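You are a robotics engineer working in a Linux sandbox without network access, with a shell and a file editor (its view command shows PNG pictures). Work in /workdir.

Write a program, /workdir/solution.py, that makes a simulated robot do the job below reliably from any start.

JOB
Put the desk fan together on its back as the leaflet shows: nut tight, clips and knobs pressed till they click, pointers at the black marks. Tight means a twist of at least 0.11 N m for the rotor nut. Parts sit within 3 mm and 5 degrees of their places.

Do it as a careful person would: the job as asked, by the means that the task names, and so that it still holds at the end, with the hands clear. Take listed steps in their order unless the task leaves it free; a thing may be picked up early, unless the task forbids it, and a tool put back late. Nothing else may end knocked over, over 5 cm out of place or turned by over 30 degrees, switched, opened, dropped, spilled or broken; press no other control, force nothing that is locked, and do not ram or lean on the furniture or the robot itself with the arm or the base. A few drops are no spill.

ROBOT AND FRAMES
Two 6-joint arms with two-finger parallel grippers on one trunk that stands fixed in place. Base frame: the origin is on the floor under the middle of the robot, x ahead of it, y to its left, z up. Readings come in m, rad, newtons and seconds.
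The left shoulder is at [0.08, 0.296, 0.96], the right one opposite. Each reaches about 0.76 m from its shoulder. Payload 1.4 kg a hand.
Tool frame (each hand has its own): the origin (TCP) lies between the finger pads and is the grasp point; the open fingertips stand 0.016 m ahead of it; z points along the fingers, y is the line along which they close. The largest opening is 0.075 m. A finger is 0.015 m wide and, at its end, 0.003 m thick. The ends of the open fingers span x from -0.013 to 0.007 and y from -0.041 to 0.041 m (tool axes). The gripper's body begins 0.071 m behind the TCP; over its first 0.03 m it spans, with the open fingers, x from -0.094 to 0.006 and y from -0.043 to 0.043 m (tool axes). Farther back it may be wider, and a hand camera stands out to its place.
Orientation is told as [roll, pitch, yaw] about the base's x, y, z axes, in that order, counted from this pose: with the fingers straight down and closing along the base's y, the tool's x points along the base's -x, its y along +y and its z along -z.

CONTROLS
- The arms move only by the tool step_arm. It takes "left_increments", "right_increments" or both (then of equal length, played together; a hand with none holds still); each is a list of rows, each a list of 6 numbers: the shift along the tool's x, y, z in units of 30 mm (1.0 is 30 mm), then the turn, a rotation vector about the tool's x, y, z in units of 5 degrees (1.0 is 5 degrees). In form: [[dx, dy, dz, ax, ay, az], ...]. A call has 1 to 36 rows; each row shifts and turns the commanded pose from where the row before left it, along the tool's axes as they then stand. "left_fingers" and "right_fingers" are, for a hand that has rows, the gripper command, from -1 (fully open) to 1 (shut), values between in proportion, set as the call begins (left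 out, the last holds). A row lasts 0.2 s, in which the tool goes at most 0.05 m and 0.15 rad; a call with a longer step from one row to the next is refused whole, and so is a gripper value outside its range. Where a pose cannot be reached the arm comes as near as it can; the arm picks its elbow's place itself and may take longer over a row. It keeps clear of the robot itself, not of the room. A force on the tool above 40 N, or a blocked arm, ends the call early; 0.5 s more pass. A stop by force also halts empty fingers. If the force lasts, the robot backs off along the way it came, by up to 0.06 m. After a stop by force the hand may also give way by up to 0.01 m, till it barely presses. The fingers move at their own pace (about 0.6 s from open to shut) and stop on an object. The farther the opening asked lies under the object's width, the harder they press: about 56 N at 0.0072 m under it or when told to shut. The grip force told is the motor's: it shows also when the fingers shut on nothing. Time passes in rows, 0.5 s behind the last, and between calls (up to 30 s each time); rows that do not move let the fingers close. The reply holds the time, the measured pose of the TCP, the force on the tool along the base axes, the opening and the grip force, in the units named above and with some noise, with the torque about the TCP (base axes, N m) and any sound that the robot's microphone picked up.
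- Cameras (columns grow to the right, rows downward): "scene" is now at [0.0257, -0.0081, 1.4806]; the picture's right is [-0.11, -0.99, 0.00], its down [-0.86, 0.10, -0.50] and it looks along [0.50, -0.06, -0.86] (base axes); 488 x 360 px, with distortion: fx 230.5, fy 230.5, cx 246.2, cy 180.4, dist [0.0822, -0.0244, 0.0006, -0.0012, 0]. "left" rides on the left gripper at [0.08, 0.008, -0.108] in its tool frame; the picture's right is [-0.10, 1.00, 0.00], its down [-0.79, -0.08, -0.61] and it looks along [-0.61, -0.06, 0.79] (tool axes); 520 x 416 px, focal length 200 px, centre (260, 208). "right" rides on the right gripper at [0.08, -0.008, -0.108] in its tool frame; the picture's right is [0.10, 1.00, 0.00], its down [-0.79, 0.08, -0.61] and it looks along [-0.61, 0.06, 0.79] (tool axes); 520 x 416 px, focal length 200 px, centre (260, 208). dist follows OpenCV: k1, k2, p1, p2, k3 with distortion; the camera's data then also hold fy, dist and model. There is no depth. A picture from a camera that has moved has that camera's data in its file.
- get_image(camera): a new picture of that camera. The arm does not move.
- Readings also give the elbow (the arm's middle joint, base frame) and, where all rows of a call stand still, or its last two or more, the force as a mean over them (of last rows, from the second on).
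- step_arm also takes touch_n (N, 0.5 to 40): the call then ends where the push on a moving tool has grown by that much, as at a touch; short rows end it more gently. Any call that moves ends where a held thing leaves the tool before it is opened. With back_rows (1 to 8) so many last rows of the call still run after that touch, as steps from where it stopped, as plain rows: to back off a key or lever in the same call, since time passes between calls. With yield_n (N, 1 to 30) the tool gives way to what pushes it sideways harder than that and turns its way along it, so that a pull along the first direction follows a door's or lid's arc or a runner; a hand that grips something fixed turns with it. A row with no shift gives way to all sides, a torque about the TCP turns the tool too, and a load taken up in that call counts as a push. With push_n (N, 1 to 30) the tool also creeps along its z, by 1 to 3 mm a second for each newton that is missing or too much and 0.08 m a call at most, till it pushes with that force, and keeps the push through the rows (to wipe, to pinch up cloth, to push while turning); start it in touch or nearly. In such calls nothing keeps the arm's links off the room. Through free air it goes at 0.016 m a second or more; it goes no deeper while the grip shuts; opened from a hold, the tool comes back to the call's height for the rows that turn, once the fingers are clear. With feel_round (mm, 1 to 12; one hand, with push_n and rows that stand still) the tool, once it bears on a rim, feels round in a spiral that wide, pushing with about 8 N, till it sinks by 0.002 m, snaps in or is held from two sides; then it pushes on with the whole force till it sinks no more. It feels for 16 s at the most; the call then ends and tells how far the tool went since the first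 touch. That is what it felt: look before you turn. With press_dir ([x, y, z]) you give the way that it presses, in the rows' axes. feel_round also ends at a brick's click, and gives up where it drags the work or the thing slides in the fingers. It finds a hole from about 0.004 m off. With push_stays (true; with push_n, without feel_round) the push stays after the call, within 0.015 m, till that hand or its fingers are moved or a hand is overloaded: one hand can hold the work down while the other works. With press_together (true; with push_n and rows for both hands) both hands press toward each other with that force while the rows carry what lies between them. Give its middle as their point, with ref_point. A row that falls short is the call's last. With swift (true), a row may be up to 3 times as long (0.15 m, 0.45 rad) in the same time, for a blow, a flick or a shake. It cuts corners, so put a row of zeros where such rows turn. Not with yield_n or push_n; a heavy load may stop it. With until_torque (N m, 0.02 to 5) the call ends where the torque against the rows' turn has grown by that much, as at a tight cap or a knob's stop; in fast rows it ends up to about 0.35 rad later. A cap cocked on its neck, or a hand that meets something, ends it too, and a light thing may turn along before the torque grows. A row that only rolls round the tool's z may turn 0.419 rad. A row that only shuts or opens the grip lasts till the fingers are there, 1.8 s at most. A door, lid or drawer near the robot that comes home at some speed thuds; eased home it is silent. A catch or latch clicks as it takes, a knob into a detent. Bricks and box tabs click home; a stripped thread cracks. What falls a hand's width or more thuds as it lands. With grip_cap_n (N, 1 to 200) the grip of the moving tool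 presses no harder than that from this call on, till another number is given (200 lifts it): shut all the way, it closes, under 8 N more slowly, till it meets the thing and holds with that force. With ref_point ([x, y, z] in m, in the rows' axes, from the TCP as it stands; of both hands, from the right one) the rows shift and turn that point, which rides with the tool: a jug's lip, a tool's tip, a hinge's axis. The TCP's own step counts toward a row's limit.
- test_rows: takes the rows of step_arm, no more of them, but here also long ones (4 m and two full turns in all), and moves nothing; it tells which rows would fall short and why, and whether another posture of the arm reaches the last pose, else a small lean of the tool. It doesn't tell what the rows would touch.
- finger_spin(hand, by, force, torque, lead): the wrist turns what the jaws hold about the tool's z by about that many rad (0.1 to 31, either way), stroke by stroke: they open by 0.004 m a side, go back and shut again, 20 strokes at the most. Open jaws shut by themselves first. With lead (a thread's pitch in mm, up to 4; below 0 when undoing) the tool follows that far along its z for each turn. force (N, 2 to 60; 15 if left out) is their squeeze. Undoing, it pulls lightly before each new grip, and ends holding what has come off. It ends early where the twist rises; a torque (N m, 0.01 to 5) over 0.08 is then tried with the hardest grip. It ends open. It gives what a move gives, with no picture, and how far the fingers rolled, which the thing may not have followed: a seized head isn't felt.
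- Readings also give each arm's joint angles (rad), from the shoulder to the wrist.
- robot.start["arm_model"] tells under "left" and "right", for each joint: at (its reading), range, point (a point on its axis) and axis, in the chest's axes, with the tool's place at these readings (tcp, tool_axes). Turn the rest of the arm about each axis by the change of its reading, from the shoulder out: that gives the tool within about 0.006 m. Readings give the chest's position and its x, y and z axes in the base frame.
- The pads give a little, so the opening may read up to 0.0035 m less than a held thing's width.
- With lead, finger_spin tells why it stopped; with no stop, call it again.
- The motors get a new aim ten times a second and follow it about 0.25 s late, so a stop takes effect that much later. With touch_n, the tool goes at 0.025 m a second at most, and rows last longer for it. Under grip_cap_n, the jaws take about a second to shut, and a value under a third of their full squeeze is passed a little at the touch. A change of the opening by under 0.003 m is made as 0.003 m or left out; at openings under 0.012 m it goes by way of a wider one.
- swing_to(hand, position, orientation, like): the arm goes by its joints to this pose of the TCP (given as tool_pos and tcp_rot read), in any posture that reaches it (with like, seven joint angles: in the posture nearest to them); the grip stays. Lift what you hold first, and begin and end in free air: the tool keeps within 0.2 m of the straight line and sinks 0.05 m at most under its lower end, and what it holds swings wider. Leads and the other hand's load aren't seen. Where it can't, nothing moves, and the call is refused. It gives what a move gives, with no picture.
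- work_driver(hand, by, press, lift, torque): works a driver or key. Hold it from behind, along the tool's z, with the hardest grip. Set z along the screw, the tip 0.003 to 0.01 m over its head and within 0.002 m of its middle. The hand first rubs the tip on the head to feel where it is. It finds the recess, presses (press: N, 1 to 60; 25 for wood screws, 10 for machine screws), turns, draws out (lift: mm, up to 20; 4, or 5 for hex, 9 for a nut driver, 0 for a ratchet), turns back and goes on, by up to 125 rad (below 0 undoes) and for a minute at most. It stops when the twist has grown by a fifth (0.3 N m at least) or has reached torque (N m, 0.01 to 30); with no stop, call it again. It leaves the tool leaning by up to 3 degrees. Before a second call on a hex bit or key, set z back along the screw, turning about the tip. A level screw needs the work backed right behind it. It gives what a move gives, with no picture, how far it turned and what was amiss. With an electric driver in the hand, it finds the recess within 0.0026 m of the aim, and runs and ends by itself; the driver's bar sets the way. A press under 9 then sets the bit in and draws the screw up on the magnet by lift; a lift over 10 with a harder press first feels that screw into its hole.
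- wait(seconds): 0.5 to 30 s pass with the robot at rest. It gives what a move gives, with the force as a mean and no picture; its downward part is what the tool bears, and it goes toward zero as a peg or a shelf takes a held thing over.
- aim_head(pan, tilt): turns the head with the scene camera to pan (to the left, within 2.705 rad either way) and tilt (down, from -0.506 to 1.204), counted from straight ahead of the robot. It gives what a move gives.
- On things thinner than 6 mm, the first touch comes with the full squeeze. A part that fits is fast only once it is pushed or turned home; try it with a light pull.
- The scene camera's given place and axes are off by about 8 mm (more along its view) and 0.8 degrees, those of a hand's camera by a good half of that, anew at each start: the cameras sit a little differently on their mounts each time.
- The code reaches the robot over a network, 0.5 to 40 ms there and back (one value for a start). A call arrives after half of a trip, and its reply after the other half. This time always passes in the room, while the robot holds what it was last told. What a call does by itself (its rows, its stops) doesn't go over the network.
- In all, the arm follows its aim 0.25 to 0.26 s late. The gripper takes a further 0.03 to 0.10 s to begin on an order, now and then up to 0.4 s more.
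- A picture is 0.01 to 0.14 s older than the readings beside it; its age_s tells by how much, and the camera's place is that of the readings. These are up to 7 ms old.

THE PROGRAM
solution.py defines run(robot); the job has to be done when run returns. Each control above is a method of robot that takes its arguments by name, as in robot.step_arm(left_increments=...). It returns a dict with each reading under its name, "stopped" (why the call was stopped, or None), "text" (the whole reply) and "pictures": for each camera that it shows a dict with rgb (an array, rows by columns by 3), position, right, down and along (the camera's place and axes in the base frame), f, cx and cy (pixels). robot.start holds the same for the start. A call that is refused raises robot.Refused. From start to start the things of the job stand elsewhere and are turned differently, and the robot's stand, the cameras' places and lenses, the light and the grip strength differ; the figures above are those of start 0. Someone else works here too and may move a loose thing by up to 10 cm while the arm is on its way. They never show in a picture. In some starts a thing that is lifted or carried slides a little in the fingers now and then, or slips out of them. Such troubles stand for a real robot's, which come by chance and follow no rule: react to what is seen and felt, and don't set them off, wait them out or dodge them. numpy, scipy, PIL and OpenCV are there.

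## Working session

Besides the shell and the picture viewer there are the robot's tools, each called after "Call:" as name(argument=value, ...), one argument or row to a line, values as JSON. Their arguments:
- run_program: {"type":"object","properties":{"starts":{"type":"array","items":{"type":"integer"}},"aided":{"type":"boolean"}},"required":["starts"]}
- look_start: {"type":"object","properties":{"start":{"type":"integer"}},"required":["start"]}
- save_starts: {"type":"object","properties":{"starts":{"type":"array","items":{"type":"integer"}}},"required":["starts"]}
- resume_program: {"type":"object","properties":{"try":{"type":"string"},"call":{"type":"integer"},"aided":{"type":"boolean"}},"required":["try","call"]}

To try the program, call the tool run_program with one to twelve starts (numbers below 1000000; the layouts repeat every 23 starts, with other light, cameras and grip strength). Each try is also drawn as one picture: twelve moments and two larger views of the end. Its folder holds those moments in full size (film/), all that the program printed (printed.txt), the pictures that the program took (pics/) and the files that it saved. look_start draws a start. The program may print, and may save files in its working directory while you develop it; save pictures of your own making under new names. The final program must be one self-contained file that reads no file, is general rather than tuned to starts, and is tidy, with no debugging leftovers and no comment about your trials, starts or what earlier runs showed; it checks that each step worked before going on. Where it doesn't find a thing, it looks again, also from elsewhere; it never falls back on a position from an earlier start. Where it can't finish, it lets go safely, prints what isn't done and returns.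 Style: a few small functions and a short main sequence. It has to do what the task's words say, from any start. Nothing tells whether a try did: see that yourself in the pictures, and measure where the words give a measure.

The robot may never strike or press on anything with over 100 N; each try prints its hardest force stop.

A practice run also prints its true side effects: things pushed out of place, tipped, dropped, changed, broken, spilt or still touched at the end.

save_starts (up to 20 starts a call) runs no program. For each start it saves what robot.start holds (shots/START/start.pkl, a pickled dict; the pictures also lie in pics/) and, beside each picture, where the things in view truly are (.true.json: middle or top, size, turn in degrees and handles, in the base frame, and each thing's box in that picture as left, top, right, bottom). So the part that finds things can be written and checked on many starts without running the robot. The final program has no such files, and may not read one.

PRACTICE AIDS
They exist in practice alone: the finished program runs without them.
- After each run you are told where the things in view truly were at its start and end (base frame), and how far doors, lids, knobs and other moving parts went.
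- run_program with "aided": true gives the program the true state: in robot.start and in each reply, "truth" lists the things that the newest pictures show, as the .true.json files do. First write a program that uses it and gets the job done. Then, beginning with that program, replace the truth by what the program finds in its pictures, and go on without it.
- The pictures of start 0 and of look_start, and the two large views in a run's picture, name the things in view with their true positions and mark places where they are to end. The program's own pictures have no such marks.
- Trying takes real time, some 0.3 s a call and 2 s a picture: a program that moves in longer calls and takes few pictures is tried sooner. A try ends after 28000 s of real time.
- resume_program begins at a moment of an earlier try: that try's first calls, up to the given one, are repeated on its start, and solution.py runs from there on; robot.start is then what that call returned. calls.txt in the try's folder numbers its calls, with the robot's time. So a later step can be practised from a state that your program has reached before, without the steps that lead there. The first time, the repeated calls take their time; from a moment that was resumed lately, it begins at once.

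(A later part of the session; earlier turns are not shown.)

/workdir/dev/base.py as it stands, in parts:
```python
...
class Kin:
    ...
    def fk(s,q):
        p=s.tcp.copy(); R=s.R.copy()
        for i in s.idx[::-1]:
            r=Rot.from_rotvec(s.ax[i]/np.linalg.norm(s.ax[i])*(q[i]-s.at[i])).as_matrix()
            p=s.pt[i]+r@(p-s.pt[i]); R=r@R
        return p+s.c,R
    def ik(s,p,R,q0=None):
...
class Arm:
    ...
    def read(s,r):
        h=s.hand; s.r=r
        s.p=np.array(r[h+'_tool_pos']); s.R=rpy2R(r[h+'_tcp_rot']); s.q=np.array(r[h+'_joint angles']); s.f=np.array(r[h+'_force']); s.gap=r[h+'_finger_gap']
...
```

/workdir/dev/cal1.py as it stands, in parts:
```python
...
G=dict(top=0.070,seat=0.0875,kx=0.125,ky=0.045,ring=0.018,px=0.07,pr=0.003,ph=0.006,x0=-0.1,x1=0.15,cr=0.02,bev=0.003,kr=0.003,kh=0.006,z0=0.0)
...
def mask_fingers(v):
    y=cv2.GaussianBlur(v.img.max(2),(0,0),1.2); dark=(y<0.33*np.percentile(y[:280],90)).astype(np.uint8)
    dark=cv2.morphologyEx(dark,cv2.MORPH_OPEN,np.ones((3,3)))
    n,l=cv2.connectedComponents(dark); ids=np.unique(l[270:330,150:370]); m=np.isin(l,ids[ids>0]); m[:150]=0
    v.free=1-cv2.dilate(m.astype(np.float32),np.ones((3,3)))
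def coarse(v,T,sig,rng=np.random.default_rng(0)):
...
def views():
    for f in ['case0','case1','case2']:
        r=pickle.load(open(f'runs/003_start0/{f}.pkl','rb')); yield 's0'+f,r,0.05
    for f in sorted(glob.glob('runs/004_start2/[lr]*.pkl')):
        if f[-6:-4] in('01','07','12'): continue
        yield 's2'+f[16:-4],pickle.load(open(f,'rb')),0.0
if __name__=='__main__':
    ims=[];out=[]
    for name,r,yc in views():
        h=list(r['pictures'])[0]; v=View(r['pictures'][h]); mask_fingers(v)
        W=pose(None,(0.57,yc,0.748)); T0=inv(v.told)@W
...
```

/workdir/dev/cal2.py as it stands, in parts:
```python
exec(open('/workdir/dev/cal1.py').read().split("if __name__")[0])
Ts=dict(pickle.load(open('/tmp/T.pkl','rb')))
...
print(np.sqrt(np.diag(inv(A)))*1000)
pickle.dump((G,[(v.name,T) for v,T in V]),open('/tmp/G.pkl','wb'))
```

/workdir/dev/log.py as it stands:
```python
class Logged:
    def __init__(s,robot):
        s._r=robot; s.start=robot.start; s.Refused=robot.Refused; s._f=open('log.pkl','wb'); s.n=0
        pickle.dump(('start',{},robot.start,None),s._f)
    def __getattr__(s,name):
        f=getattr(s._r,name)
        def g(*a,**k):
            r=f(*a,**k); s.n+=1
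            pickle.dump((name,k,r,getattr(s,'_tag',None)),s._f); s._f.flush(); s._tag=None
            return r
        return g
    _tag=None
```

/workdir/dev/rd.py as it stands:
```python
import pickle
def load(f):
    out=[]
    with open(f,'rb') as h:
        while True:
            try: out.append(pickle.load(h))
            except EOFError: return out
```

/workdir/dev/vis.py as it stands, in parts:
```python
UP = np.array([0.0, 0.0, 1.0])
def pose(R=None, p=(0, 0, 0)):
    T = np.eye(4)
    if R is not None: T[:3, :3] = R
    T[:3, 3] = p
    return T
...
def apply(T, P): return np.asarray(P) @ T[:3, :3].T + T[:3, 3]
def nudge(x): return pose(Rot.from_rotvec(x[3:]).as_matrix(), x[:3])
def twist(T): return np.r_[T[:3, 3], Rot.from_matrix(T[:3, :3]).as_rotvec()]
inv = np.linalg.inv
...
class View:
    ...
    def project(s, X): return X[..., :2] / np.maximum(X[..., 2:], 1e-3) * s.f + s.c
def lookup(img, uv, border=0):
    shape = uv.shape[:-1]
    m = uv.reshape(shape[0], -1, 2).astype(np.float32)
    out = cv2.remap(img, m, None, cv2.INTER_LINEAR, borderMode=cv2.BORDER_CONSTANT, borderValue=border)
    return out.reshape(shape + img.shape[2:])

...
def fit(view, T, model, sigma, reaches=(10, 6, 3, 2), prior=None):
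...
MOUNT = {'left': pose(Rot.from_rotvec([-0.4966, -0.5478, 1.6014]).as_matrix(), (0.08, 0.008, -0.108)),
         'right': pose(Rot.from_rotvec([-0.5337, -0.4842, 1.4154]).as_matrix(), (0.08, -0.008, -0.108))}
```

```bash
cd /workdir; sed -i "s/^G=dict.*/G=dict(top=0.068,seat=0.0876,kx=0.1225,ky=0.045,ring=0.01775,px=0.07,pr=0.0027,ph=0.0074,x0=-0.1,x1=0.15,cr=0.017,bev=0.0013,kr=0.0027,kh=0.0075,z0=0.0017)/" dev/cal1.py; cat > /tmp/k.py <<'E'
exec(open('/workdir/dev/cal1.py').read().split("if __name__")[0])
Ts=dict(pickle.load(open('/tmp/G.pkl','rb'))[1]); ims=[]
for name,r,yc in views():
    if name not in('s0case2','s2right02','s2right05','s2left05'): continue
    h=list(r['pictures'])[0]; v=View(r['pictures'][h]); mask_fingers(v)
    T,q=fit(v,Ts[name],case_model,[.05]*3+[.3]*3,reaches=(6,3,2))
    # rectify on vertical plane through the axis, facing the camera
    eye=inv(T)[:3,3]; d=eye.copy(); d[2]=0; d/=np.linalg.norm(d); s=np.cross(UP,d)
    a=np.arange(-.028,.028,.000125); z=np.arange(.08,.01,-.000125)
    P=a[None,:,None]*s+z[:,None,None]*UP
    im=(lookup(v.img,v.project(apply(T,P)))*1.4).clip(0,255).astype(np.uint8)[:,:,::-1].copy()
    for zz in range(10,80,5):
        y=int((80-zz)*8); cv2.line(im,(170,y),(185,y),(0,255,255),1); cv2.putText(im,str(zz),(140,y+4),0,.45,(0,255,255))
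    for xx in range(-5,6): cv2.line(im,(224+xx*8,0),(224+xx*8,8+8*(xx%5==0)),(0,0,255),1)
    ims.append(im); print(name,np.degrees(np.arctan2(eye[2]-.06,np.hypot(*eye[:2]))))
cv2.imwrite('v/a.png',np.hstack(ims))
E
python3 /tmp/k.py
cat > dev/cal3.py <<'E'
exec(open('/workdir/dev/cal1.py').read().split("if __name__")[0])
L=load('runs/007_start5/log.pkl'); st=L[0][2]; W=pose(None,(0.57,0,0.748))
last=None;prevE={}
for n,k,r,tag in L:
    if n!='get_image': last=r; continue
    h=k['camera']; v=View(r['pictures'][h]); mask_fingers(v); tool=v.told@inv(MOUNT[h])
    T=inv(tool@prevE.get(h,np.eye(4))@MOUNT[h])@W
    T=coarse(v,T,np.r_[[.006]*3,[.05]*3]); T,q=fit(v,T,case_model,[.05]*3+[.3]*3)
    true=W@inv(T)@inv(MOUNT[h]); 
    if q['n']>0.7*q['seen']: prevE[h]=inv(tool)@true
    print(h,q['n'],q['seen'],q['rms'].round(2),'tcp err',((true[:3,3]-tool[:3,3])*1000).round(1),'rot(tool)',np.degrees(twist(inv(tool)@true)[3:]).round(1),'cam-read',((tool[:3,3]-last[h+'_tool_pos'])*1000).round(1),np.round(last[h+'_joint angles'],2)[[0,1,3,4,5,6]])
E
python3 dev/cal3.py | head -44
```

```text
s0case2 44.26530229720631
s2left05 38.84197685268772
s2right02 44.81139396523208
s2right05 37.4455647403528
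left 303 310 0.27 tcp err [ 5.2  8.7 -7. ] rot(tool) [-1.8  3.2  1.6] cam-read [0.1 0.1 0.3] [0.47 0.94 0.88 0.87 1.58 0.02]
left 305 312 0.25 tcp err [ 5.5  8.6 -6.9] rot(tool) [-1.9  3.2  1.6] cam-read [-0.1  0.3  0.5] [0.47 0.94 0.87 0.87 1.58 0.02]
left 306 311 0.25 tcp err [ 5.2  8.6 -7. ] rot(tool) [-1.8  3.2  1.6] cam-read [0.1 0.1 0.4] [0.47 0.94 0.87 0.88 1.58 0.02]
left 292 300 0.25 tcp err [ 3.8  5.7 -7.6] rot(tool) [-1.7  3.2  1.9] cam-read [-0.1  0.6  0.5] [0.47 0.95 0.89 0.85 1.57 0.  ]
left 297 305 0.24 tcp err [ 4.1  5.8 -7.5] rot(tool) [-1.6  3.3  1.9] cam-read [-0.1  0.3  0.4] [ 0.46  0.95  0.9   0.83  1.56 -0.  ]
left 294 304 0.26 tcp err [ 4.   5.8 -7.4] rot(tool) [-1.7  3.3  1.8] cam-read [-0.1  0.2  0.3] [ 0.45  0.95  0.91  0.82  1.55 -0.01]
left 268 291 0.27 tcp err [ 4.9  8.5 -8.2] rot(tool) [-1.7  3.3  1.6] cam-read [-0.   0.6  0.5] [ 0.47  0.94  0.96  0.82  1.57 -0.  ]
left 275 287 0.26 tcp err [ 5.2  8.8 -7.7] rot(tool) [-1.7  3.3  1.6] cam-read [0.  0.4 0.1] [ 0.48  0.9   1.03  0.78  1.57 -0.  ]
left 260 280 0.27 tcp err [ 5.4  8.7 -8.2] rot(tool) [-1.8  3.3  1.7] cam-read [-0.   0.8  0.4] [0.48 0.87 1.1  0.73 1.56 0.  ]
left 286 294 0.25 tcp err [ 3.8  5.5 -7.3] rot(tool) [-1.5  3.3  1.9] cam-read [0.2 0.4 0.3] [ 0.48  0.95  0.88  0.87  1.57 -0.  ]
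left 297 305 0.27 tcp err [ 3.7  5.6 -6.9] rot(tool) [-1.5  3.2  1.9] cam-read [-0.1  0.3  0.1] [ 0.47  0.95  0.88  0.87  1.59 -0.  ]
left 305 312 0.27 tcp err [ 3.9  5.7 -6.9] rot(tool) [-1.5  3.2  2. ] cam-read [-0.1  0.3  0.4] [ 0.47  0.95  0.88  0.87  1.6  -0.  ]
left 292 302 0.26 tcp err [ 4.1  6.3 -7.2] rot(tool) [-1.7  3.2  1.9] cam-read [0.1 0.5 0.5] [ 0.47  0.95  0.88  0.86  1.58 -0.  ]
left 294 300 0.26 tcp err [ 3.8  5.9 -7. ] rot(tool) [-1.7  3.2  1.9] cam-read [0.1 0.1 0.2] [ 0.47  0.96  0.88  0.86  1.57 -0.  ]
left 289 296 0.26 tcp err [ 3.8  5.8 -7.7] rot(tool) [-1.6  3.2  2. ] cam-read [0.1 0.5 0.7] [ 0.46  0.96  0.88  0.84  1.56 -0.  ]
left 292 302 0.25 tcp err [ 5.1  8.7 -7.5] rot(tool) [-1.7  3.3  1.7] cam-read [0.  0.5 0.3] [ 0.47  0.96  0.88  0.86  1.57 -0.  ]
left 284 292 0.26 tcp err [ 5.   8.5 -7.7] rot(tool) [-1.6  3.3  1.7] cam-read [-0.   0.4  0.3] [0.48 0.96 0.9  0.87 1.58 0.  ]
left 282 289 0.27 tcp err [ 5.   8.7 -7.8] rot(tool) [-1.7  3.3  1.7] cam-read [-0.2  0.4  0.3] [0.48 0.95 0.92 0.86 1.58 0.01]
left 296 303 0.27 tcp err [ 4.7  7.9 -7.6] rot(tool) [-1.7  3.3  1.8] cam-read [-0.1  0.3  0.4] [0.48 0.95 0.9  0.86 1.59 0.01]
left 302 309 0.27 tcp err [ 4.8  8.8 -7.9] rot(tool) [-1.7  3.3  1.8] cam-read [0.2 0.3 0.3] [0.48 0.95 0.9  0.86 1.61 0.02]
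left 308 312 0.27 tcp err [ 5.2  8.8 -7.5] rot(tool) [-1.7  3.2  1.9] cam-read [0.1 0.4 0.2] [0.49 0.94 0.92 0.86 1.63 0.03]
left 297 302 0.24 tcp err [ 3.9  5.7 -6.7] rot(tool) [-1.7  3.2  1.9] cam-read [0.2 0.4 0.1] [0.47 0.96 0.84 0.89 1.57 0.01]
left 29 259 0.36 tcp err [ 27.6  25.9 -24.3] rot(tool) [-0.3  6.1  0.6] cam-read [-0.1  0.4 -0.3] [ 0.49  1.16  0.4   1.33  1.54 -0.28]
left 61 82 0.38 tcp err [12.1  1.3 -6.3] rot(tool) [-1.5  5.6  1.9] cam-read [0.3 0.3 0.3] [ 0.51  1.15  0.57  1.4   1.55 -0.27]
left 105 110 0.22 tcp err [ 4.5  8.6 -4.4] rot(tool) [-0.8  3.4  1.5] cam-read [0.1 0.3 0.3] [ 0.52  1.07  0.65  1.34  1.56 -0.27]
left 105 109 0.22 tcp err [ 5.   8.  -4.2] rot(tool) [-0.8  3.5  1.5] cam-read [0.  0.5 0.3] [ 0.52  1.03  0.73  1.31  1.57 -0.27]
left 38 249 0.39 tcp err [ 22.7  28.  -34.9] rot(tool) [0.7 0.2 0.1] cam-read [ 0.4  0.6 -0.3] [ 0.52  1.18  0.35  1.35  1.55 -0.27]
left 120 123 0.26 tcp err [ 0.2  8.  -6.7] rot(tool) [-1.1  3.1  1.8] cam-read [-0.3  0.1  0.1] [ 0.5   1.18  0.46  1.37  1.53 -0.28]
left 226 230 0.27 tcp err [-1.4  8.7 -7.3] rot(tool) [-1.   3.1  1.7] cam-read [-0.1  0.3  0.7] [ 0.48  1.16  0.42  1.35  1.52 -0.28]
left 217 232 0.28 tcp err [-2.9  8.7 -8. ] rot(tool) [-1.   3.   1.6] cam-read [-0.2  0.4  0.1] [ 0.47  1.18  0.39  1.34  1.51 -0.29]
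left 217 225 0.27 tcp err [-1.2 11.7 -7.9] rot(tool) [-1.   2.9  1.5] cam-read [0.  0.3 0.4] [ 0.5   1.18  0.39  1.34  1.53 -0.28]
left 85 138 0.37 tcp err [16.9 22.6  6.5] rot(tool) [ 2.8 -1.9  2.1] cam-read [-0.2  0.8  0.5] [ 0.5   1.15  0.55  1.4   1.54 -0.28]
left 67 121 0.43 tcp err [-4.5 13.6  1.6] rot(tool) [-0.7 -0.7  1.3] cam-read [-0.1  0.2  0.3] [ 0.49  1.09  0.61  1.36  1.54 -0.3 ]
left 63 119 0.36 tcp err [-1.2 13.7  0.4] rot(tool) [ 0.2 -0.5  2.2] cam-read [-0.1  0.3  0. ] [ 0.48  1.05  0.7   1.31  1.53 -0.33]
left 127 132 0.22 tcp err [ 4.3  8.7 -3.1] rot(tool) [-0.9  3.2  1.6] cam-read [0.2 0.2 0.1] [ 0.51  1.08  0.59  1.37  1.55 -0.26]
left 99 103 0.23 tcp err [ 4.6  8.8 -4.3] rot(tool) [-0.8  3.4  1.7] cam-read [-0.2  0.4  0.1] [ 0.51  1.08  0.64  1.36  1.57 -0.25]
left 72 115 0.39 tcp err [-3.2 16.   1.7] rot(tool) [-0.8 -0.9  1. ] cam-read [-0.1  0.6  0.3] [ 0.51  1.06  0.68  1.35  1.57 -0.24]
left 128 129 0.21 tcp err [ 2.9  6.6 -3.9] rot(tool) [-1.   3.4  1.8] cam-read [-0.2  0.5  0.2] [ 0.5   1.09  0.58  1.38  1.55 -0.27]
right 291 299 0.29 tcp err [ -0.6 -13.7  -2.2] rot(tool) [-0.7  2.8 -3.9] cam-read [1.2 0.6 0. ] [0.47 0.96 0.87 0.88 1.58 0.  ]
right 284 296 0.26 tcp err [ -0.8 -13.   -2.2] rot(tool) [-0.8  2.8 -3.9] cam-read [ 1.1  0.5 -0.2] [ 0.47  0.98  0.85  0.89  1.58 -0.01]
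right 285 293 0.27 tcp err [ -0.9 -13.   -1.7] rot(tool) [-0.9  2.8 -4. ] cam-read [ 1.3  0.6 -0.1] [ 0.47  0.98  0.84  0.89  1.58 -0.02]
right 288 297 0.27 tcp err [ -0.8 -13.2  -3. ] rot(tool) [-0.8  2.9 -4. ] cam-read [ 1.2  0.2 -0.2] [ 0.47  0.97  0.86  0.89  1.58 -0.01]
right 285 296 0.3 tcp err [ -1.2 -12.8  -2.9] rot(tool) [-0.9  2.9 -4. ] cam-read [ 1.2  0.4 -0. ] [ 0.47  0.96  0.89  0.88  1.58 -0.01]
right 294 300 0.29 tcp err [ -1.4 -12.2  -3. ] rot(tool) [-1.   2.9 -4.1] cam-read [ 1.2  0.6 -0. ] [ 0.47  0.95  0.89  0.88  1.59 -0.02]Exception ignored on flushing sys.stdout:
BrokenPipeError: [Errno 32] Broken pipe
```

View /workdir/v/a.png

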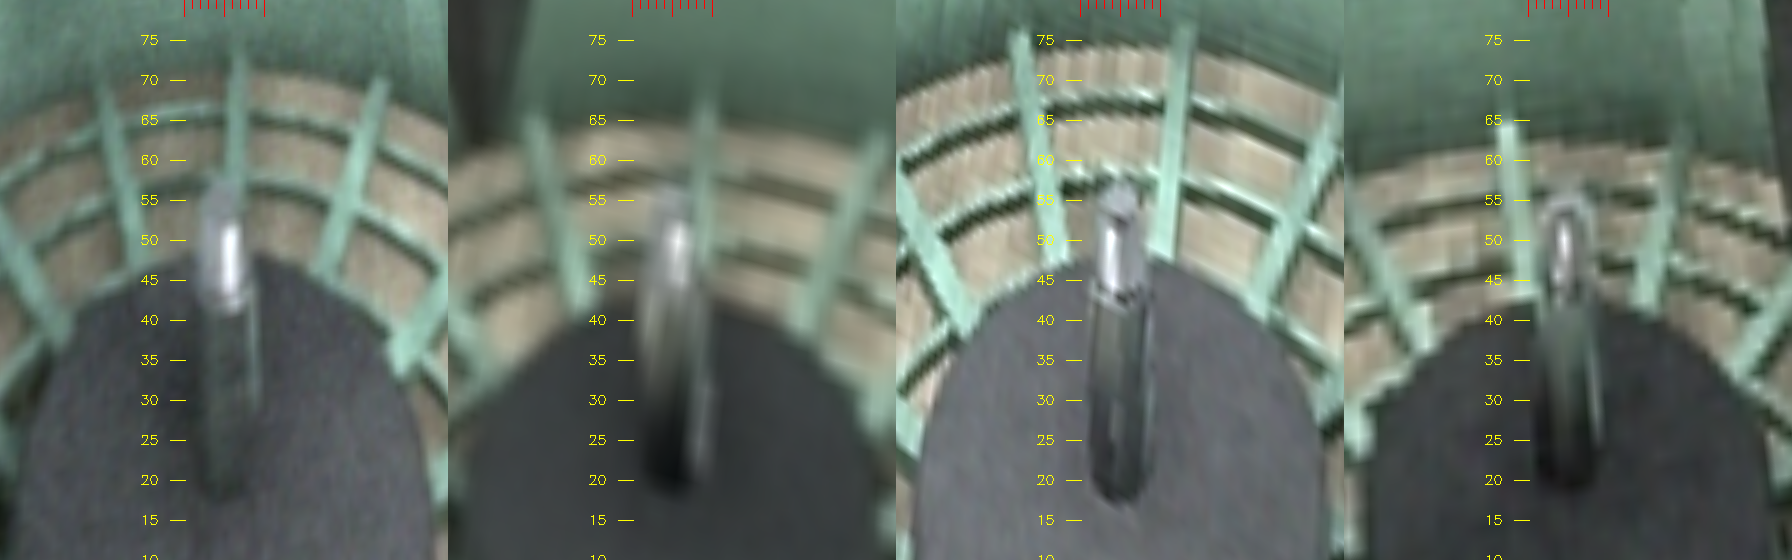

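```bash
cd /workdir
cat > /tmp/k.py <<'E'
exec(open('/workdir/dev/cal1.py').read().split("if __name__")[0])
Ts=dict(pickle.load(open('/tmp/G.pkl','rb'))[1]); st=pickle.load(open('shots/2/start.pkl','rb'))
for h in('left','right'):
    kin=Kin(st,h); D=[]
    for name,r,yc in views():
        if not name.startswith('s2'+h): continue
        v=View(r['pictures'][h]); mask_fingers(v); T,q=fit(v,Ts[name],case_model,[.05]*3+[.3]*3,reaches=(6,3,2))
        tool=v.told@inv(MOUNT[h]); qq,e=kin.ik(tool[:3,3],tool[:3,:3]); D.append((qq.copy(),pose(None,(.57,0,.748))@inv(T)@inv(MOUNT[h])))
    def pred(x,q,mode):
        q=q.copy(); q0=q.copy(); q[kin.idx]+=x[:6]
        if mode: 
            p,_=kin.fk(q0); reach=np.hypot(p[0]-.06,abs(p[1])-.3 if False else p[1]-(.3 if h=='left' else -.3)); q[1]+=x[12]*(reach-.5)
        p,R=kin.fk(q); return pose(R,p)@nudge(x[6:12])
    def res(x,mode): 
        out=[]
        for q,T in D:
            P=pred(x,q,mode); out.append(np.r_[(T[:3,3]-P[:3,3])/.001,Rot.from_matrix(T[:3,:3]@P[:3,:3].T).as_rotvec()/.004])
        return np.array(out)
    for mode,sg in ((0,[.03]*6+[.003]*3+[.005]*3+[1e-5]),(0,[.03]*6+[.003]*3+[.05]*3+[1e-5]),(1,[.03]*6+[.003]*3+[.05]*3+[.3])):
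        x=least_squares(lambda x:np.r_[res(x,mode).ravel(),x/sg],np.zeros(13)).x
        print(h,(x*1000).round(1),'rms mm',res(x,mode).std(0)[:3].round(1),'deg',np.degrees(res(x,mode).std(0)[3:]*.004).round(2))
E
python3 /tmp/k.py
```

```text
left [ 17.   37.1 -45.7  43.9  45.1 -75.5   0.8   2.    1.5  -4.9   7.2   1.9   0. ] rms mm [0.9 1.1 1. ] deg [0.12 0.12 0.14]
left [ 16.   36.5 -45.1  42.3  42.5 -32.8   0.9   3.7   1.5  -7.    9.6  45.6   0. ] rms mm [0.9 1.2 1. ] deg [0.11 0.09 0.14]
left [ 16.8  32.  -39.2  40.   44.2 -33.3   0.6   4.    2.1  -5.3   9.5  44.3  26.3] rms mm [0.9 1.2 0.9] deg [0.11 0.05 0.14]
right [  2.8  26.7 -28.2  36.9  22.6  32.7  -0.    0.3   4.4   2.1   3.9   0.9   0. ] rms mm [0.8 1.2 0.7] deg [0.1  0.12 0.14]
right [  2.7  25.8 -27.1  35.7  21.6  12.4   0.1   1.1   4.5   2.9   5.1  21.2   0. ] rms mm [0.8 1.2 0.7] deg [0.1  0.11 0.14]
right [  3.5  21.9 -22.   33.7  23.1  11.9  -0.2   0.9   5.    1.3   5.3  22.4  23.7] rms mm [0.8 1.2 0.6] deg [0.11 0.07 0.14]
```

```bash
cd /workdir
mkdir -p src; cat > src/a_math.py <<'E'
import cv2
import numpy as np
from numpy.linalg import inv, norm
from scipy.spatial.transform import Rotation

UP = np.array([0.0, 0.0, 1.0])
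DOWN = np.diag([-1.0, 1.0, -1.0])


def pose(R=None, p=(0, 0, 0)):
    T = np.eye(4)
    if R is not None:
        T[:3, :3] = R
    T[:3, 3] = p
    return T


def turn(vector):
    return cv2.Rodrigues(np.asarray(vector, float))[0]


def angle(R):
    return Rotation.from_matrix(R[:3, :3]).as_rotvec()


def upright(p, yaw=0.0):
    return pose(turn(yaw * UP), p)


def shift(p):
    return pose(None, p)


def nudge(x):
    return pose(turn(x[3:]), x[:3])


def twist(T):
    return np.r_[T[:3, 3], angle(T)]


def apply(T, P):
    return np.asarray(P) @ T[:3, :3].T + T[:3, 3]


def gap_to(A, B):
    """Shift and turn from pose A to pose B, in the base's axes."""
    return np.r_[B[:3, 3] - A[:3, 3], angle(B[:3, :3] @ A[:3, :3].T)]


def moved(T, x):
    return pose(turn(x[3:]) @ T[:3, :3], T[:3, 3] + x[:3])


def yaw_of(T):
    return np.arctan2(T[1, 0], T[0, 0])


def wrap(a, period=2 * np.pi):
    return (a + period / 2) % period - period / 2


def attitude(heading, tilt):
    """Fingers leaning forward by tilt along the heading, closing level."""
    return turn(heading * UP) @ turn([0, -tilt, 0]) @ DOWN
E
cat > src/d_arm.py <<'E'


JOINTS = [0, 1, 3, 4, 5, 6]
FRICTION = np.array([0.005, 0.016, 0.008, 0.008, 0.007, 0.008])


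class Trouble(Exception):
    """A step went wrong."""


class Arm:
    def __init__(self, robot, side):
        model = robot.start["arm_model"][side]
        self.robot, self.side = robot, side
        self.at = np.array(model["at"])[JOINTS]
        self.points = np.array(model["point"])[JOINTS] + robot.start["chest position"]
        self.axes = np.array(model["axis"])[JOINTS]
        self.axes /= norm(self.axes, axis=1, keepdims=True)
        self.tool = pose(turn(angle(np.array(model["tool_axes"]).T)), np.add(model["tcp"], robot.start["chest position"]))
        self.low, self.high = (np.array(model["range"])[JOINTS] + [0.05, -0.05]).T
        self.low[2] = 0.42
        self.offset = np.array([0.0, 0.03, -0.035, 0.04, 0.0, 0.0])
        self.read(robot.start)
        self.command = self.q.copy()

    def fk(self, q, jacobian=False):
        T, axes, points = np.eye(4), [], []
        for axis, point, a in zip(self.axes, self.points, q - self.at):
            axes.append(T[:3, :3] @ axis)
            points.append(apply(T, point))
            R = turn(axis * a)
            T = T @ pose(R, point - R @ point)
        T = T @ self.tool
        if jacobian:
            return T, np.c_[np.cross(axes, T[:3, 3] - np.array(points)), axes].T
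        return T

    def ik(self, T, q):
        """Joint angles of the tool pose T near q, or None."""
        for _ in range(25):
            now, J = self.fk(q, True)
            error = gap_to(now, T)
            if norm(error) < 1e-5:
                return q
            step = np.linalg.solve(J.T @ J + 1e-5 * np.eye(6), J.T @ error)
            q = q + step / max(1, np.abs(step).max() / 0.4)
            q[2] = max(q[2], 0.3)
        return None

    def solve(self, T, margin=0.0):
        """Joint readings at which the tool truly has pose T, or None if out of range."""
        bearing = self.bearing(T[:3, 3])
        spin = wrap(np.arctan2(-T[0, 1], T[1, 1]) - bearing)
        q = self.ik(T, np.array([bearing * self.axes[0, 2], 0.8, 0, 1.1, 1.57, spin * self.axes[5, 2].round()]) + [0, 0, 1, 0, 0, 0])
        if q is None:
            return None
        q = q - self.offset
        return q if np.all(q > self.low + margin) and np.all(q < self.high - margin) else None

    def bearing(self, p):
        return np.arctan2(p[1] - self.points[0, 1], p[0] - self.points[0, 0])

    def read(self, reply):
        side = self.side
        self.reply = reply
        self.told = pose(Rotation.from_euler("xyz", reply[side + "_tcp_rot"]).as_matrix() @ DOWN, reply[side + "_tool_pos"])
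        self.q = np.array(reply[side + "_joint angles"])[JOINTS]
        self.gap = reply[side + "_finger_gap"]
        self.force = np.array(reply[side + "_force"])
        self.moment = np.array(reply[side + "_moment"])

    @property
    def pose(self):
        return self.fk(self.q + self.offset)

    def step(self, rows, fingers=None, **options):
        options[self.side + "_increments"] = np.round(rows, 5).tolist()
        if fingers is not None:
            options[self.side + "_fingers"] = float(fingers)
        self.read(self.robot.step_arm(**options))
        return self.reply

    def follow(self, path, fingers=None, **options):
        """Command a list of joint angles, a row each."""
        poses = [self.fk(q) for q in [self.command] + list(path)]
        rows = [twist(inv(a) @ b) / np.repeat([0.03, np.radians(5)], 3) for a, b in zip(poses, poses[1:])]
        for i in range(0, len(rows), 36):
            self.step(rows[i:i + 36], fingers, **options)
        self.command = np.array(path[-1])
        return self.reply

    def glide(self, goal, pace=0.035):
        """Joint path from the command to the goal readings."""
        span = gap_to(self.fk(self.command), self.fk(goal))
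        count = int(max(norm(span[:3]) / pace, np.abs(goal - self.command).max() / (pace * 3.2), norm(span[3:]) / 0.11)) + 1
        start, path, q = self.fk(self.command), [], self.command
        for t in np.arange(1, count + 1) / count:
            q = self.ik(moved(start, span * t), q)
            if q is None or np.any(q < self.low - 0.04) or np.any(q > self.high + 0.04):
                return [self.command + (goal - self.command) * t for t in np.arange(1, 2 * count + 1) / (2 * count)]
            path.append(q)
        if np.abs(path[-1] - goal).max() > 0.01:
            return [self.command + (goal - self.command) * t for t in np.arange(1, 2 * count + 1) / (2 * count)]
        return path

    def move(self, T, fingers=None, pace=0.035, **options):
        goal = self.solve(T)
        if goal is None:
            raise Trouble(f"the {self.side} hand can't reach {T[:3, 3].round(3)}")
        way = goal - self.q
        return self.follow(self.glide(goal + FRICTION * np.clip(way / 0.004, -1, 1), pace), fingers, **options)
E
cat > dev/e5.py <<'E'
import pickle
np.set_printoptions(linewidth=200,suppress=True)
def AT(x,y,z,h,t): return pose(attitude(np.radians(h),np.radians(t)),(x,y,z))
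def er(A,T):
    e=gap_to(T,A.pose); return np.r_[e[:3]*1000,np.degrees(e[3:])].round(1)
def run(robot):
    robot=Logged(robot); L=Arm(robot,'left'); R=Arm(robot,'right'); rng=np.random.default_rng(1)
    R.move(AT(0.40,-0.12,0.9,0,10),fingers=1)
    for T in [AT(0.40,0.10,1.02,-90,40),AT(0.36,0.08,0.98,-90,50)]:
        L.move(T); L.step([[0]*6]*2); robot.get_image(camera='left')
    robot.get_image(camera='right')
    for f in (0.25,-0.3,-1):
        R.step([[0]*6]*5,f); print(f,R.gap); robot.get_image(camera='right')
    R.move(AT(0.35,-0.35,1.0,0,10))
    # fine positioning
    T0=AT(0.52,0.0,0.87,-33,25); L.move(AT(0.45,0.1,0.95,-40,25))
    for mode in ('ff','dither','int'):
        E=[]
        for i in range(10):
            T=moved(T0,np.r_[rng.normal(size=3)*0.004,rng.normal(size=3)*0.01]); row=[]
            for k in range(3):
                g=L.solve(T)
                if mode=='ff':
                    if k==0: L.move(T)
                    else:
                        way=g-L.q; lag=L.command-L.q
                        L.follow([np.where(np.abs(way)<0.001,L.command,np.where(way*lag>0,L.command+way*0.8,g+FRICTION*0.8*np.sign(way)))])
                elif mode=='int':
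                    L.follow([g if k==0 else L.command+(g-L.q)*0.8])
                else:
                    c=g if k==0 else L.command+(g-L.q)*0.7
                    L.follow([c+FRICTION*a for a in np.repeat([2,-1.7,1.4,-1.1,.8,-.5,0],2)])
                row.append(er(L,T))
            L.step([[0]*6]*3); row.append(er(L,T))
            E.append(row)
        print(mode,'rms',np.sqrt((np.array(E)**2).mean(0)).round(1),'mean',np.mean(E,0).round(1)[0],sep='\n')
    # grip the front wall, pull and turn
    L.move(AT(0.478,0.0,0.88,-90,25),fingers=-0.4); robot.get_image(camera='left')
    L.move(AT(0.478,0.0,0.808,-90,25),pace=0.015); robot.get_image(camera='left'); print(er(L,AT(0.478,0.0,0.808,-90,25)))
    L.step([[0]*6]*5,1); print('gap',L.gap,L.reply['left_grasp_force'])
    C=upright((0.57,0,0)); grip=inv(C)@AT(0.478,0.0,0.808,-90,25)
    for x,y,a in [(0.54,0,0),(0.51,0,0),(0.49,0,0),(0.49,0,-10),(0.49,0,0),(0.49,0,10),(0.49,0,20),(0.49,0,30),(0.49,0,40)]:
        T=upright((x,y,0),np.radians(a))@grip
        L.move(T,pace=0.01); L.step([[0]*6]*3); print(x,y,a,er(L,T),L.force,L.moment,L.gap); robot.get_image(camera='left')
    L.step([[0]*6]*4,-0.4); L.move(moved(T,np.r_[0,0,0.08,0,0,0])); L.move(AT(0.35,0.3,1.0,0,10)); robot.get_image(camera='scene')
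E
cat src/a_math.py src/d_arm.py > solution.py; echo "import pickle" >> solution.py; cat dev/log.py dev/e5.py >> solution.py
cat > /tmp/k.py <<'E'
exec(open('solution.py').read())
class Fake: start=pickle.load(open('shots/2/start.pkl','rb'))
import time
for s in('left','right'):
    A=Arm(Fake,s); sg=1 if s=='left' else -1; print(A.axes.round(2)[[0,5]],A.pose.round(3))
    t=time.time()
    for T in [AT(0.40,0.12*sg,0.9,0,10),AT(0.40,0.10*sg,1.02,-90*sg,40),AT(0.36,0.08*sg,0.98,-90*sg,50),AT(0.52,0.0,0.87,-33*sg,25),AT(0.478,0.0,0.88,-90*sg,25),AT(0.478,0.0,0.808,-90*sg,25),upright((.49,0,0),np.radians(40*sg))@inv(upright((.57,0,0)))@AT(0.478,0.0,0.808,-90*sg,25)]:
        print(A.solve(T))
    print(time.time()-t)
E
python3 /tmp/k.py
```

```text
[[ 0.    0.   -1.  ]
 [-0.01 -0.01  1.  ]] [[-1.     0.    -0.027  0.305]
 [-0.     1.     0.019  0.253]
 [ 0.027  0.019 -0.999  0.993]
 [ 0.     0.     0.     1.   ]]
[0.4692436  0.43826175 1.5820004  0.93045548 1.64939356 0.46305465]
[ 0.35661552  0.24653736  1.43969413  1.13554376  0.92434672 -1.11817856]
[ 0.38262884  0.05963653  1.8947002   0.73375548  0.78035692 -1.01141415]
[0.57757187 0.92463633 0.91626235 0.82948096 1.57145661 0.00142602]
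[ 0.57249556  0.87208465  0.95466129  1.03254235  1.20762237 -0.952676  ]
[ 0.57249568  0.9237626   1.14786878  0.78765666  1.20762241 -0.95267583]
[ 0.77879571  0.79151718  1.4125719   0.46797929  1.53115229 -0.0851537 ]
0.015416383743286133
[[ 0.    0.    1.  ]
 [-0.01 -0.01 -1.  ]] [[-0.999  0.005 -0.038  0.289]
 [ 0.005  1.     0.006 -0.421]
 [ 0.038  0.006 -0.999  0.99 ]
 [ 0.     0.     0.     1.   ]]
[0.47003676 0.43896382 1.58105876 0.93061079 1.64960803 0.46391662]
[ 0.3574283   0.24696263  1.43916447  1.13484606  0.9246448  -1.11710521]
[ 0.38352102  0.06018238  1.89435575  0.7324984   0.78080142 -1.01014921]
[0.57809406 0.92594535 0.91380783 0.83046867 1.57178183 0.00196858]
[ 0.5730072   0.87328665  0.9523665   1.03326021  1.20781705 -0.95206301]
[ 0.57300732  0.92479777  1.14591334  0.78820201  1.20781709 -0.95206284]
[ 0.77925823  0.7927232   1.41055772  0.46860908  1.53144959 -0.08466408]
0.014731168746948242
```

Call:
run_program(
  starts=[2],
)

```text
start 2: the program ran to its end; ended at 239 s after 172 calls; force stops 0; side effects: none; picture: runs/008_start2/film.png
truly, at the start (base frame, m): fan rotor middle [0.649, 0.211, 0.76], turned -90.0 degrees; front grille middle [0.645, -0.22, 0.758], turned -90.0 degrees; rotor nut middle [0.535, 0.15, 0.755], turned 180.0 degrees; grille clip middle [0.51, -0.15, 0.754], turned 180.0 degrees; grille clip middle [0.495, -0.215, 0.754], turned 180.0 degrees; grille clip middle [0.604, -0.409, 0.746], turned -69.0 degrees; grille clip middle [0.49, 0.21, 0.754], turned 180.0 degrees; speed knob middle [0.535, 0.275, 0.756], turned -55.0 degrees; timer knob middle [0.475, 0.275, 0.756], turned -55.0 degrees; room door lever middle [0.338, -0.684, 1.021], turned to -0.0 degrees (shut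 0.0, open 40.0); yellow t-shirt middle [0.593, 0.46, 0.792], its own corners (two of the hem, then the upper outer ends) [[0.704, 0.485, 0.795], [0.701, 0.41, 0.789], [0.621, 0.393, 0.791], [0.624, 0.523, 0.792]], the middle of its top edge [0.705, 0.462, 0.791], 27% lying open; folded t-shirt middle [0.613, 0.452, 0.771], turned -89.0 degrees; folded t-shirt middle [0.611, 0.455, 0.75], turned -91.0 degrees
truly, at the end (base frame, m): fan rotor middle [0.649, 0.211, 0.76], turned -90.0 degrees; front grille middle [0.645, -0.222, 0.758], turned -89.0 degrees; rotor nut middle [0.529, 0.157, 0.755], turned 178.0 degrees; grille clip middle [0.51, -0.15, 0.754], turned 180.0 degrees; grille clip middle [0.495, -0.215, 0.754], turned 180.0 degrees; grille clip middle [0.604, -0.409, 0.746], turned -69.0 degrees; grille clip middle [0.49, 0.21, 0.754], turned 180.0 degrees; speed knob middle [0.535, 0.275, 0.756], turned -55.0 degrees; timer knob middle [0.475, 0.275, 0.756], turned -55.0 degrees; yellow t-shirt middle [0.593, 0.46, 0.792], its own corners (two of the hem, then the upper outer ends) [[0.704, 0.485, 0.795], [0.701, 0.41, 0.789], [0.621, 0.393, 0.791], [0.624, 0.523, 0.792]], the middle of its top edge [0.705, 0.462, 0.791], 27% lying open; folded t-shirt middle [0.613, 0.452, 0.771], turned -89.0 degrees; folded t-shirt middle [0.611, 0.455, 0.75], turned -91.0 degrees; desk fan case middle [0.516, 0.009, 0.786], turned -55.0 degrees
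truly, parts that move: room door lever turns from 0 (shut) to 40 (open) degrees: -0 at the start, -0 to -0 on the way, -0 at the end
0.25 0.028
-0.3 0.049
-1 0.075
ff
rms
[[0.8 0.8 2.6 0.3 0.3 0.2]
 [0.9 0.9 1.4 0.2 0.2 0.2]
 [1.  1.2 2.4 0.2 0.2 0.1]
 [1.1 1.1 2.4 0.2 0.2 0.1]]
mean
[ 0.2  0.1 -0.4 -0.1 -0.   0. ]
dither
rms
[[0.7 0.6 2.1 0.2 0.2 0.1]
 [0.8 0.8 2.9 0.2 0.3 0.1]
 [0.9 0.8 2.2 0.1 0.2 0.1]
 [0.8 0.8 2.  0.1 0.2 0.1]]
mean
[-0.2  0.1 -0.2 -0.   0.1  0.1]
int
rms
[[1.9 1.3 7.3 0.6 1.  0.4]
 [1.4 1.  4.2 0.4 0.5 0.2]
 [0.9 0.7 2.1 0.2 0.3 0.1]
 [0.9 0.8 2.  0.2 0.3 0.1]]
mean
[-0.2 -0.1 -1.   0.   0.1  0. ]
[-0.4 -0.5 -0.2 -0.  -0.1 -0.2]
gap 0.0186 53.1
0.54 0 0 [-4.   3.4 -0.1  0.3  1.7  1.2] [ 1.2 -1.2  1. ] [-0.02  0.51  0.04] 0.0186
0.51 0 0 [-2.2  2.1  0.6  0.3  1.1  0.7] [ 4.3 -1.9 -0.3] [ 0.03  0.38 -0.06] 0.0186
0.49 0 0 [-2.   1.3  0.2  0.4  0.9  0.6] [ 4.3 -1.1 -0.6] [-0.01  0.37 -0.05] 0.0186
0.49 0 -10 [-6.5  0.7  0.3  0.   2.   0.9] [-2.9 -0.2 -0.3] [0.28 0.25 0.01] 0.0186
0.49 0 0 [-7.   2.6  0.9  0.1  2.   0.1] [2.5 0.2 1.2] [-0.03  0.39 -0.12] 0.0185
0.49 0 10 [-9.6  1.   0.2  0.2  2.7 -0. ] [-3.5  3.8  2.4] [-0.14  0.29 -0.05] 0.0185
0.49 0 20 [-9.9  1.5 -0.7  0.1  2.8  0.1] [-3.5  3.6  2.2] [-0.15  0.33 -0.07] 0.0185
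0.49 0 30 [-8.8  1.4 -1.3 -0.2  2.8  0. ] [-3.8  4.   1.6] [-0.17  0.32 -0.01] 0.0185
0.49 0 40 [-7.9 -0.5 -1.2 -0.6  2.4  0. ] [-4.5  4.3  1.5] [-0.26  0.36 -0.05] 0.0185
```

```bash
cd /workdir && ls -la . dev src runs
```

```text
.:
total 52
drwxr-xr-x  9 agent agent 4096 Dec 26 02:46 .
drwxr-xr-x 22 root  root  4096 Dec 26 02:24 ..
drwxr-xr-x  2 agent agent 4096 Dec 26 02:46 dev
drwxr-xr-x  2 agent agent 4096 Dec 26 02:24 pics
drwxr-xr-x  9 agent agent 4096 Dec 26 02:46 runs
drwxr-xr-x 22 agent agent 4096 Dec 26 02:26 shots
-rw-r--r--  1 agent agent 9261 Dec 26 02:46 solution.py
drwxr-xr-x  2 agent agent 4096 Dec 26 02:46 src
drwxr-xr-x  3 agent agent 4096 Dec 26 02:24 start0
drwxr-xr-x  2 agent agent 4096 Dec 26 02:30 v

dev:
total 64
drwxr-xr-x 2 agent agent 4096 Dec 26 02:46 .
drwxr-xr-x 9 agent agent 4096 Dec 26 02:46 ..
-rw-r--r-- 1 agent agent 3491 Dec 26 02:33 base.py
-rw-r--r-- 1 agent agent 3637 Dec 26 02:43 cal1.py
-rw-r--r-- 1 agent agent 1576 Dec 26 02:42 cal2.py
-rw-r--r-- 1 agent agent  795 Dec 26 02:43 cal3.py
-rw-r--r-- 1 agent agent 1858 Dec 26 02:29 e1.py
-rw-r--r-- 1 agent agent 1525 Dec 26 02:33 e2.py
-rw-r--r-- 1 agent agent  516 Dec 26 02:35 e3.py
-rw-r--r-- 1 agent agent 1069 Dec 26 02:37 e4.py
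-rw-r--r-- 1 agent agent 2622 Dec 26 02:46 e5.py
-rw-r--r-- 1 agent agent  452 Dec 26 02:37 log.py
-rw-r--r-- 1 agent agent  784 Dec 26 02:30 mont.py
-rw-r--r-- 1 agent agent  170 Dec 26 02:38 rd.py
-rw-r--r-- 1 agent agent 7162 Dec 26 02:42 vis.py

runs:
total 36
drwxr-xr-x 9 agent agent 4096 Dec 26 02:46 .
drwxr-xr-x 9 agent agent 4096 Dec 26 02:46 ..
drwxr-xr-x 3 agent agent 4096 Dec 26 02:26 002_start1
drwxr-xr-x 4 agent agent 4096 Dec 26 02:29 003_start0
drwxr-xr-x 4 agent agent 4096 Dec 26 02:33 004_start2
drwxr-xr-x 4 agent agent 4096 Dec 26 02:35 005_start2
drwxr-xr-x 4 agent agent 4096 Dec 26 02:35 006_start2
drwxr-xr-x 4 agent agent 4096 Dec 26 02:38 007_start5
drwxr-xr-x 4 agent agent 4096 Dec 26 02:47 008_start2

src:
total 20
drwxr-xr-x 2 agent agent 4096 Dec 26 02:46 .
drwxr-xr-x 9 agent agent 4096 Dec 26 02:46 ..
-rw-r--r-- 1 agent agent 1266 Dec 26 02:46 a_math.py
-rw-r--r-- 1 agent agent 4907 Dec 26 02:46 d_arm.py
```

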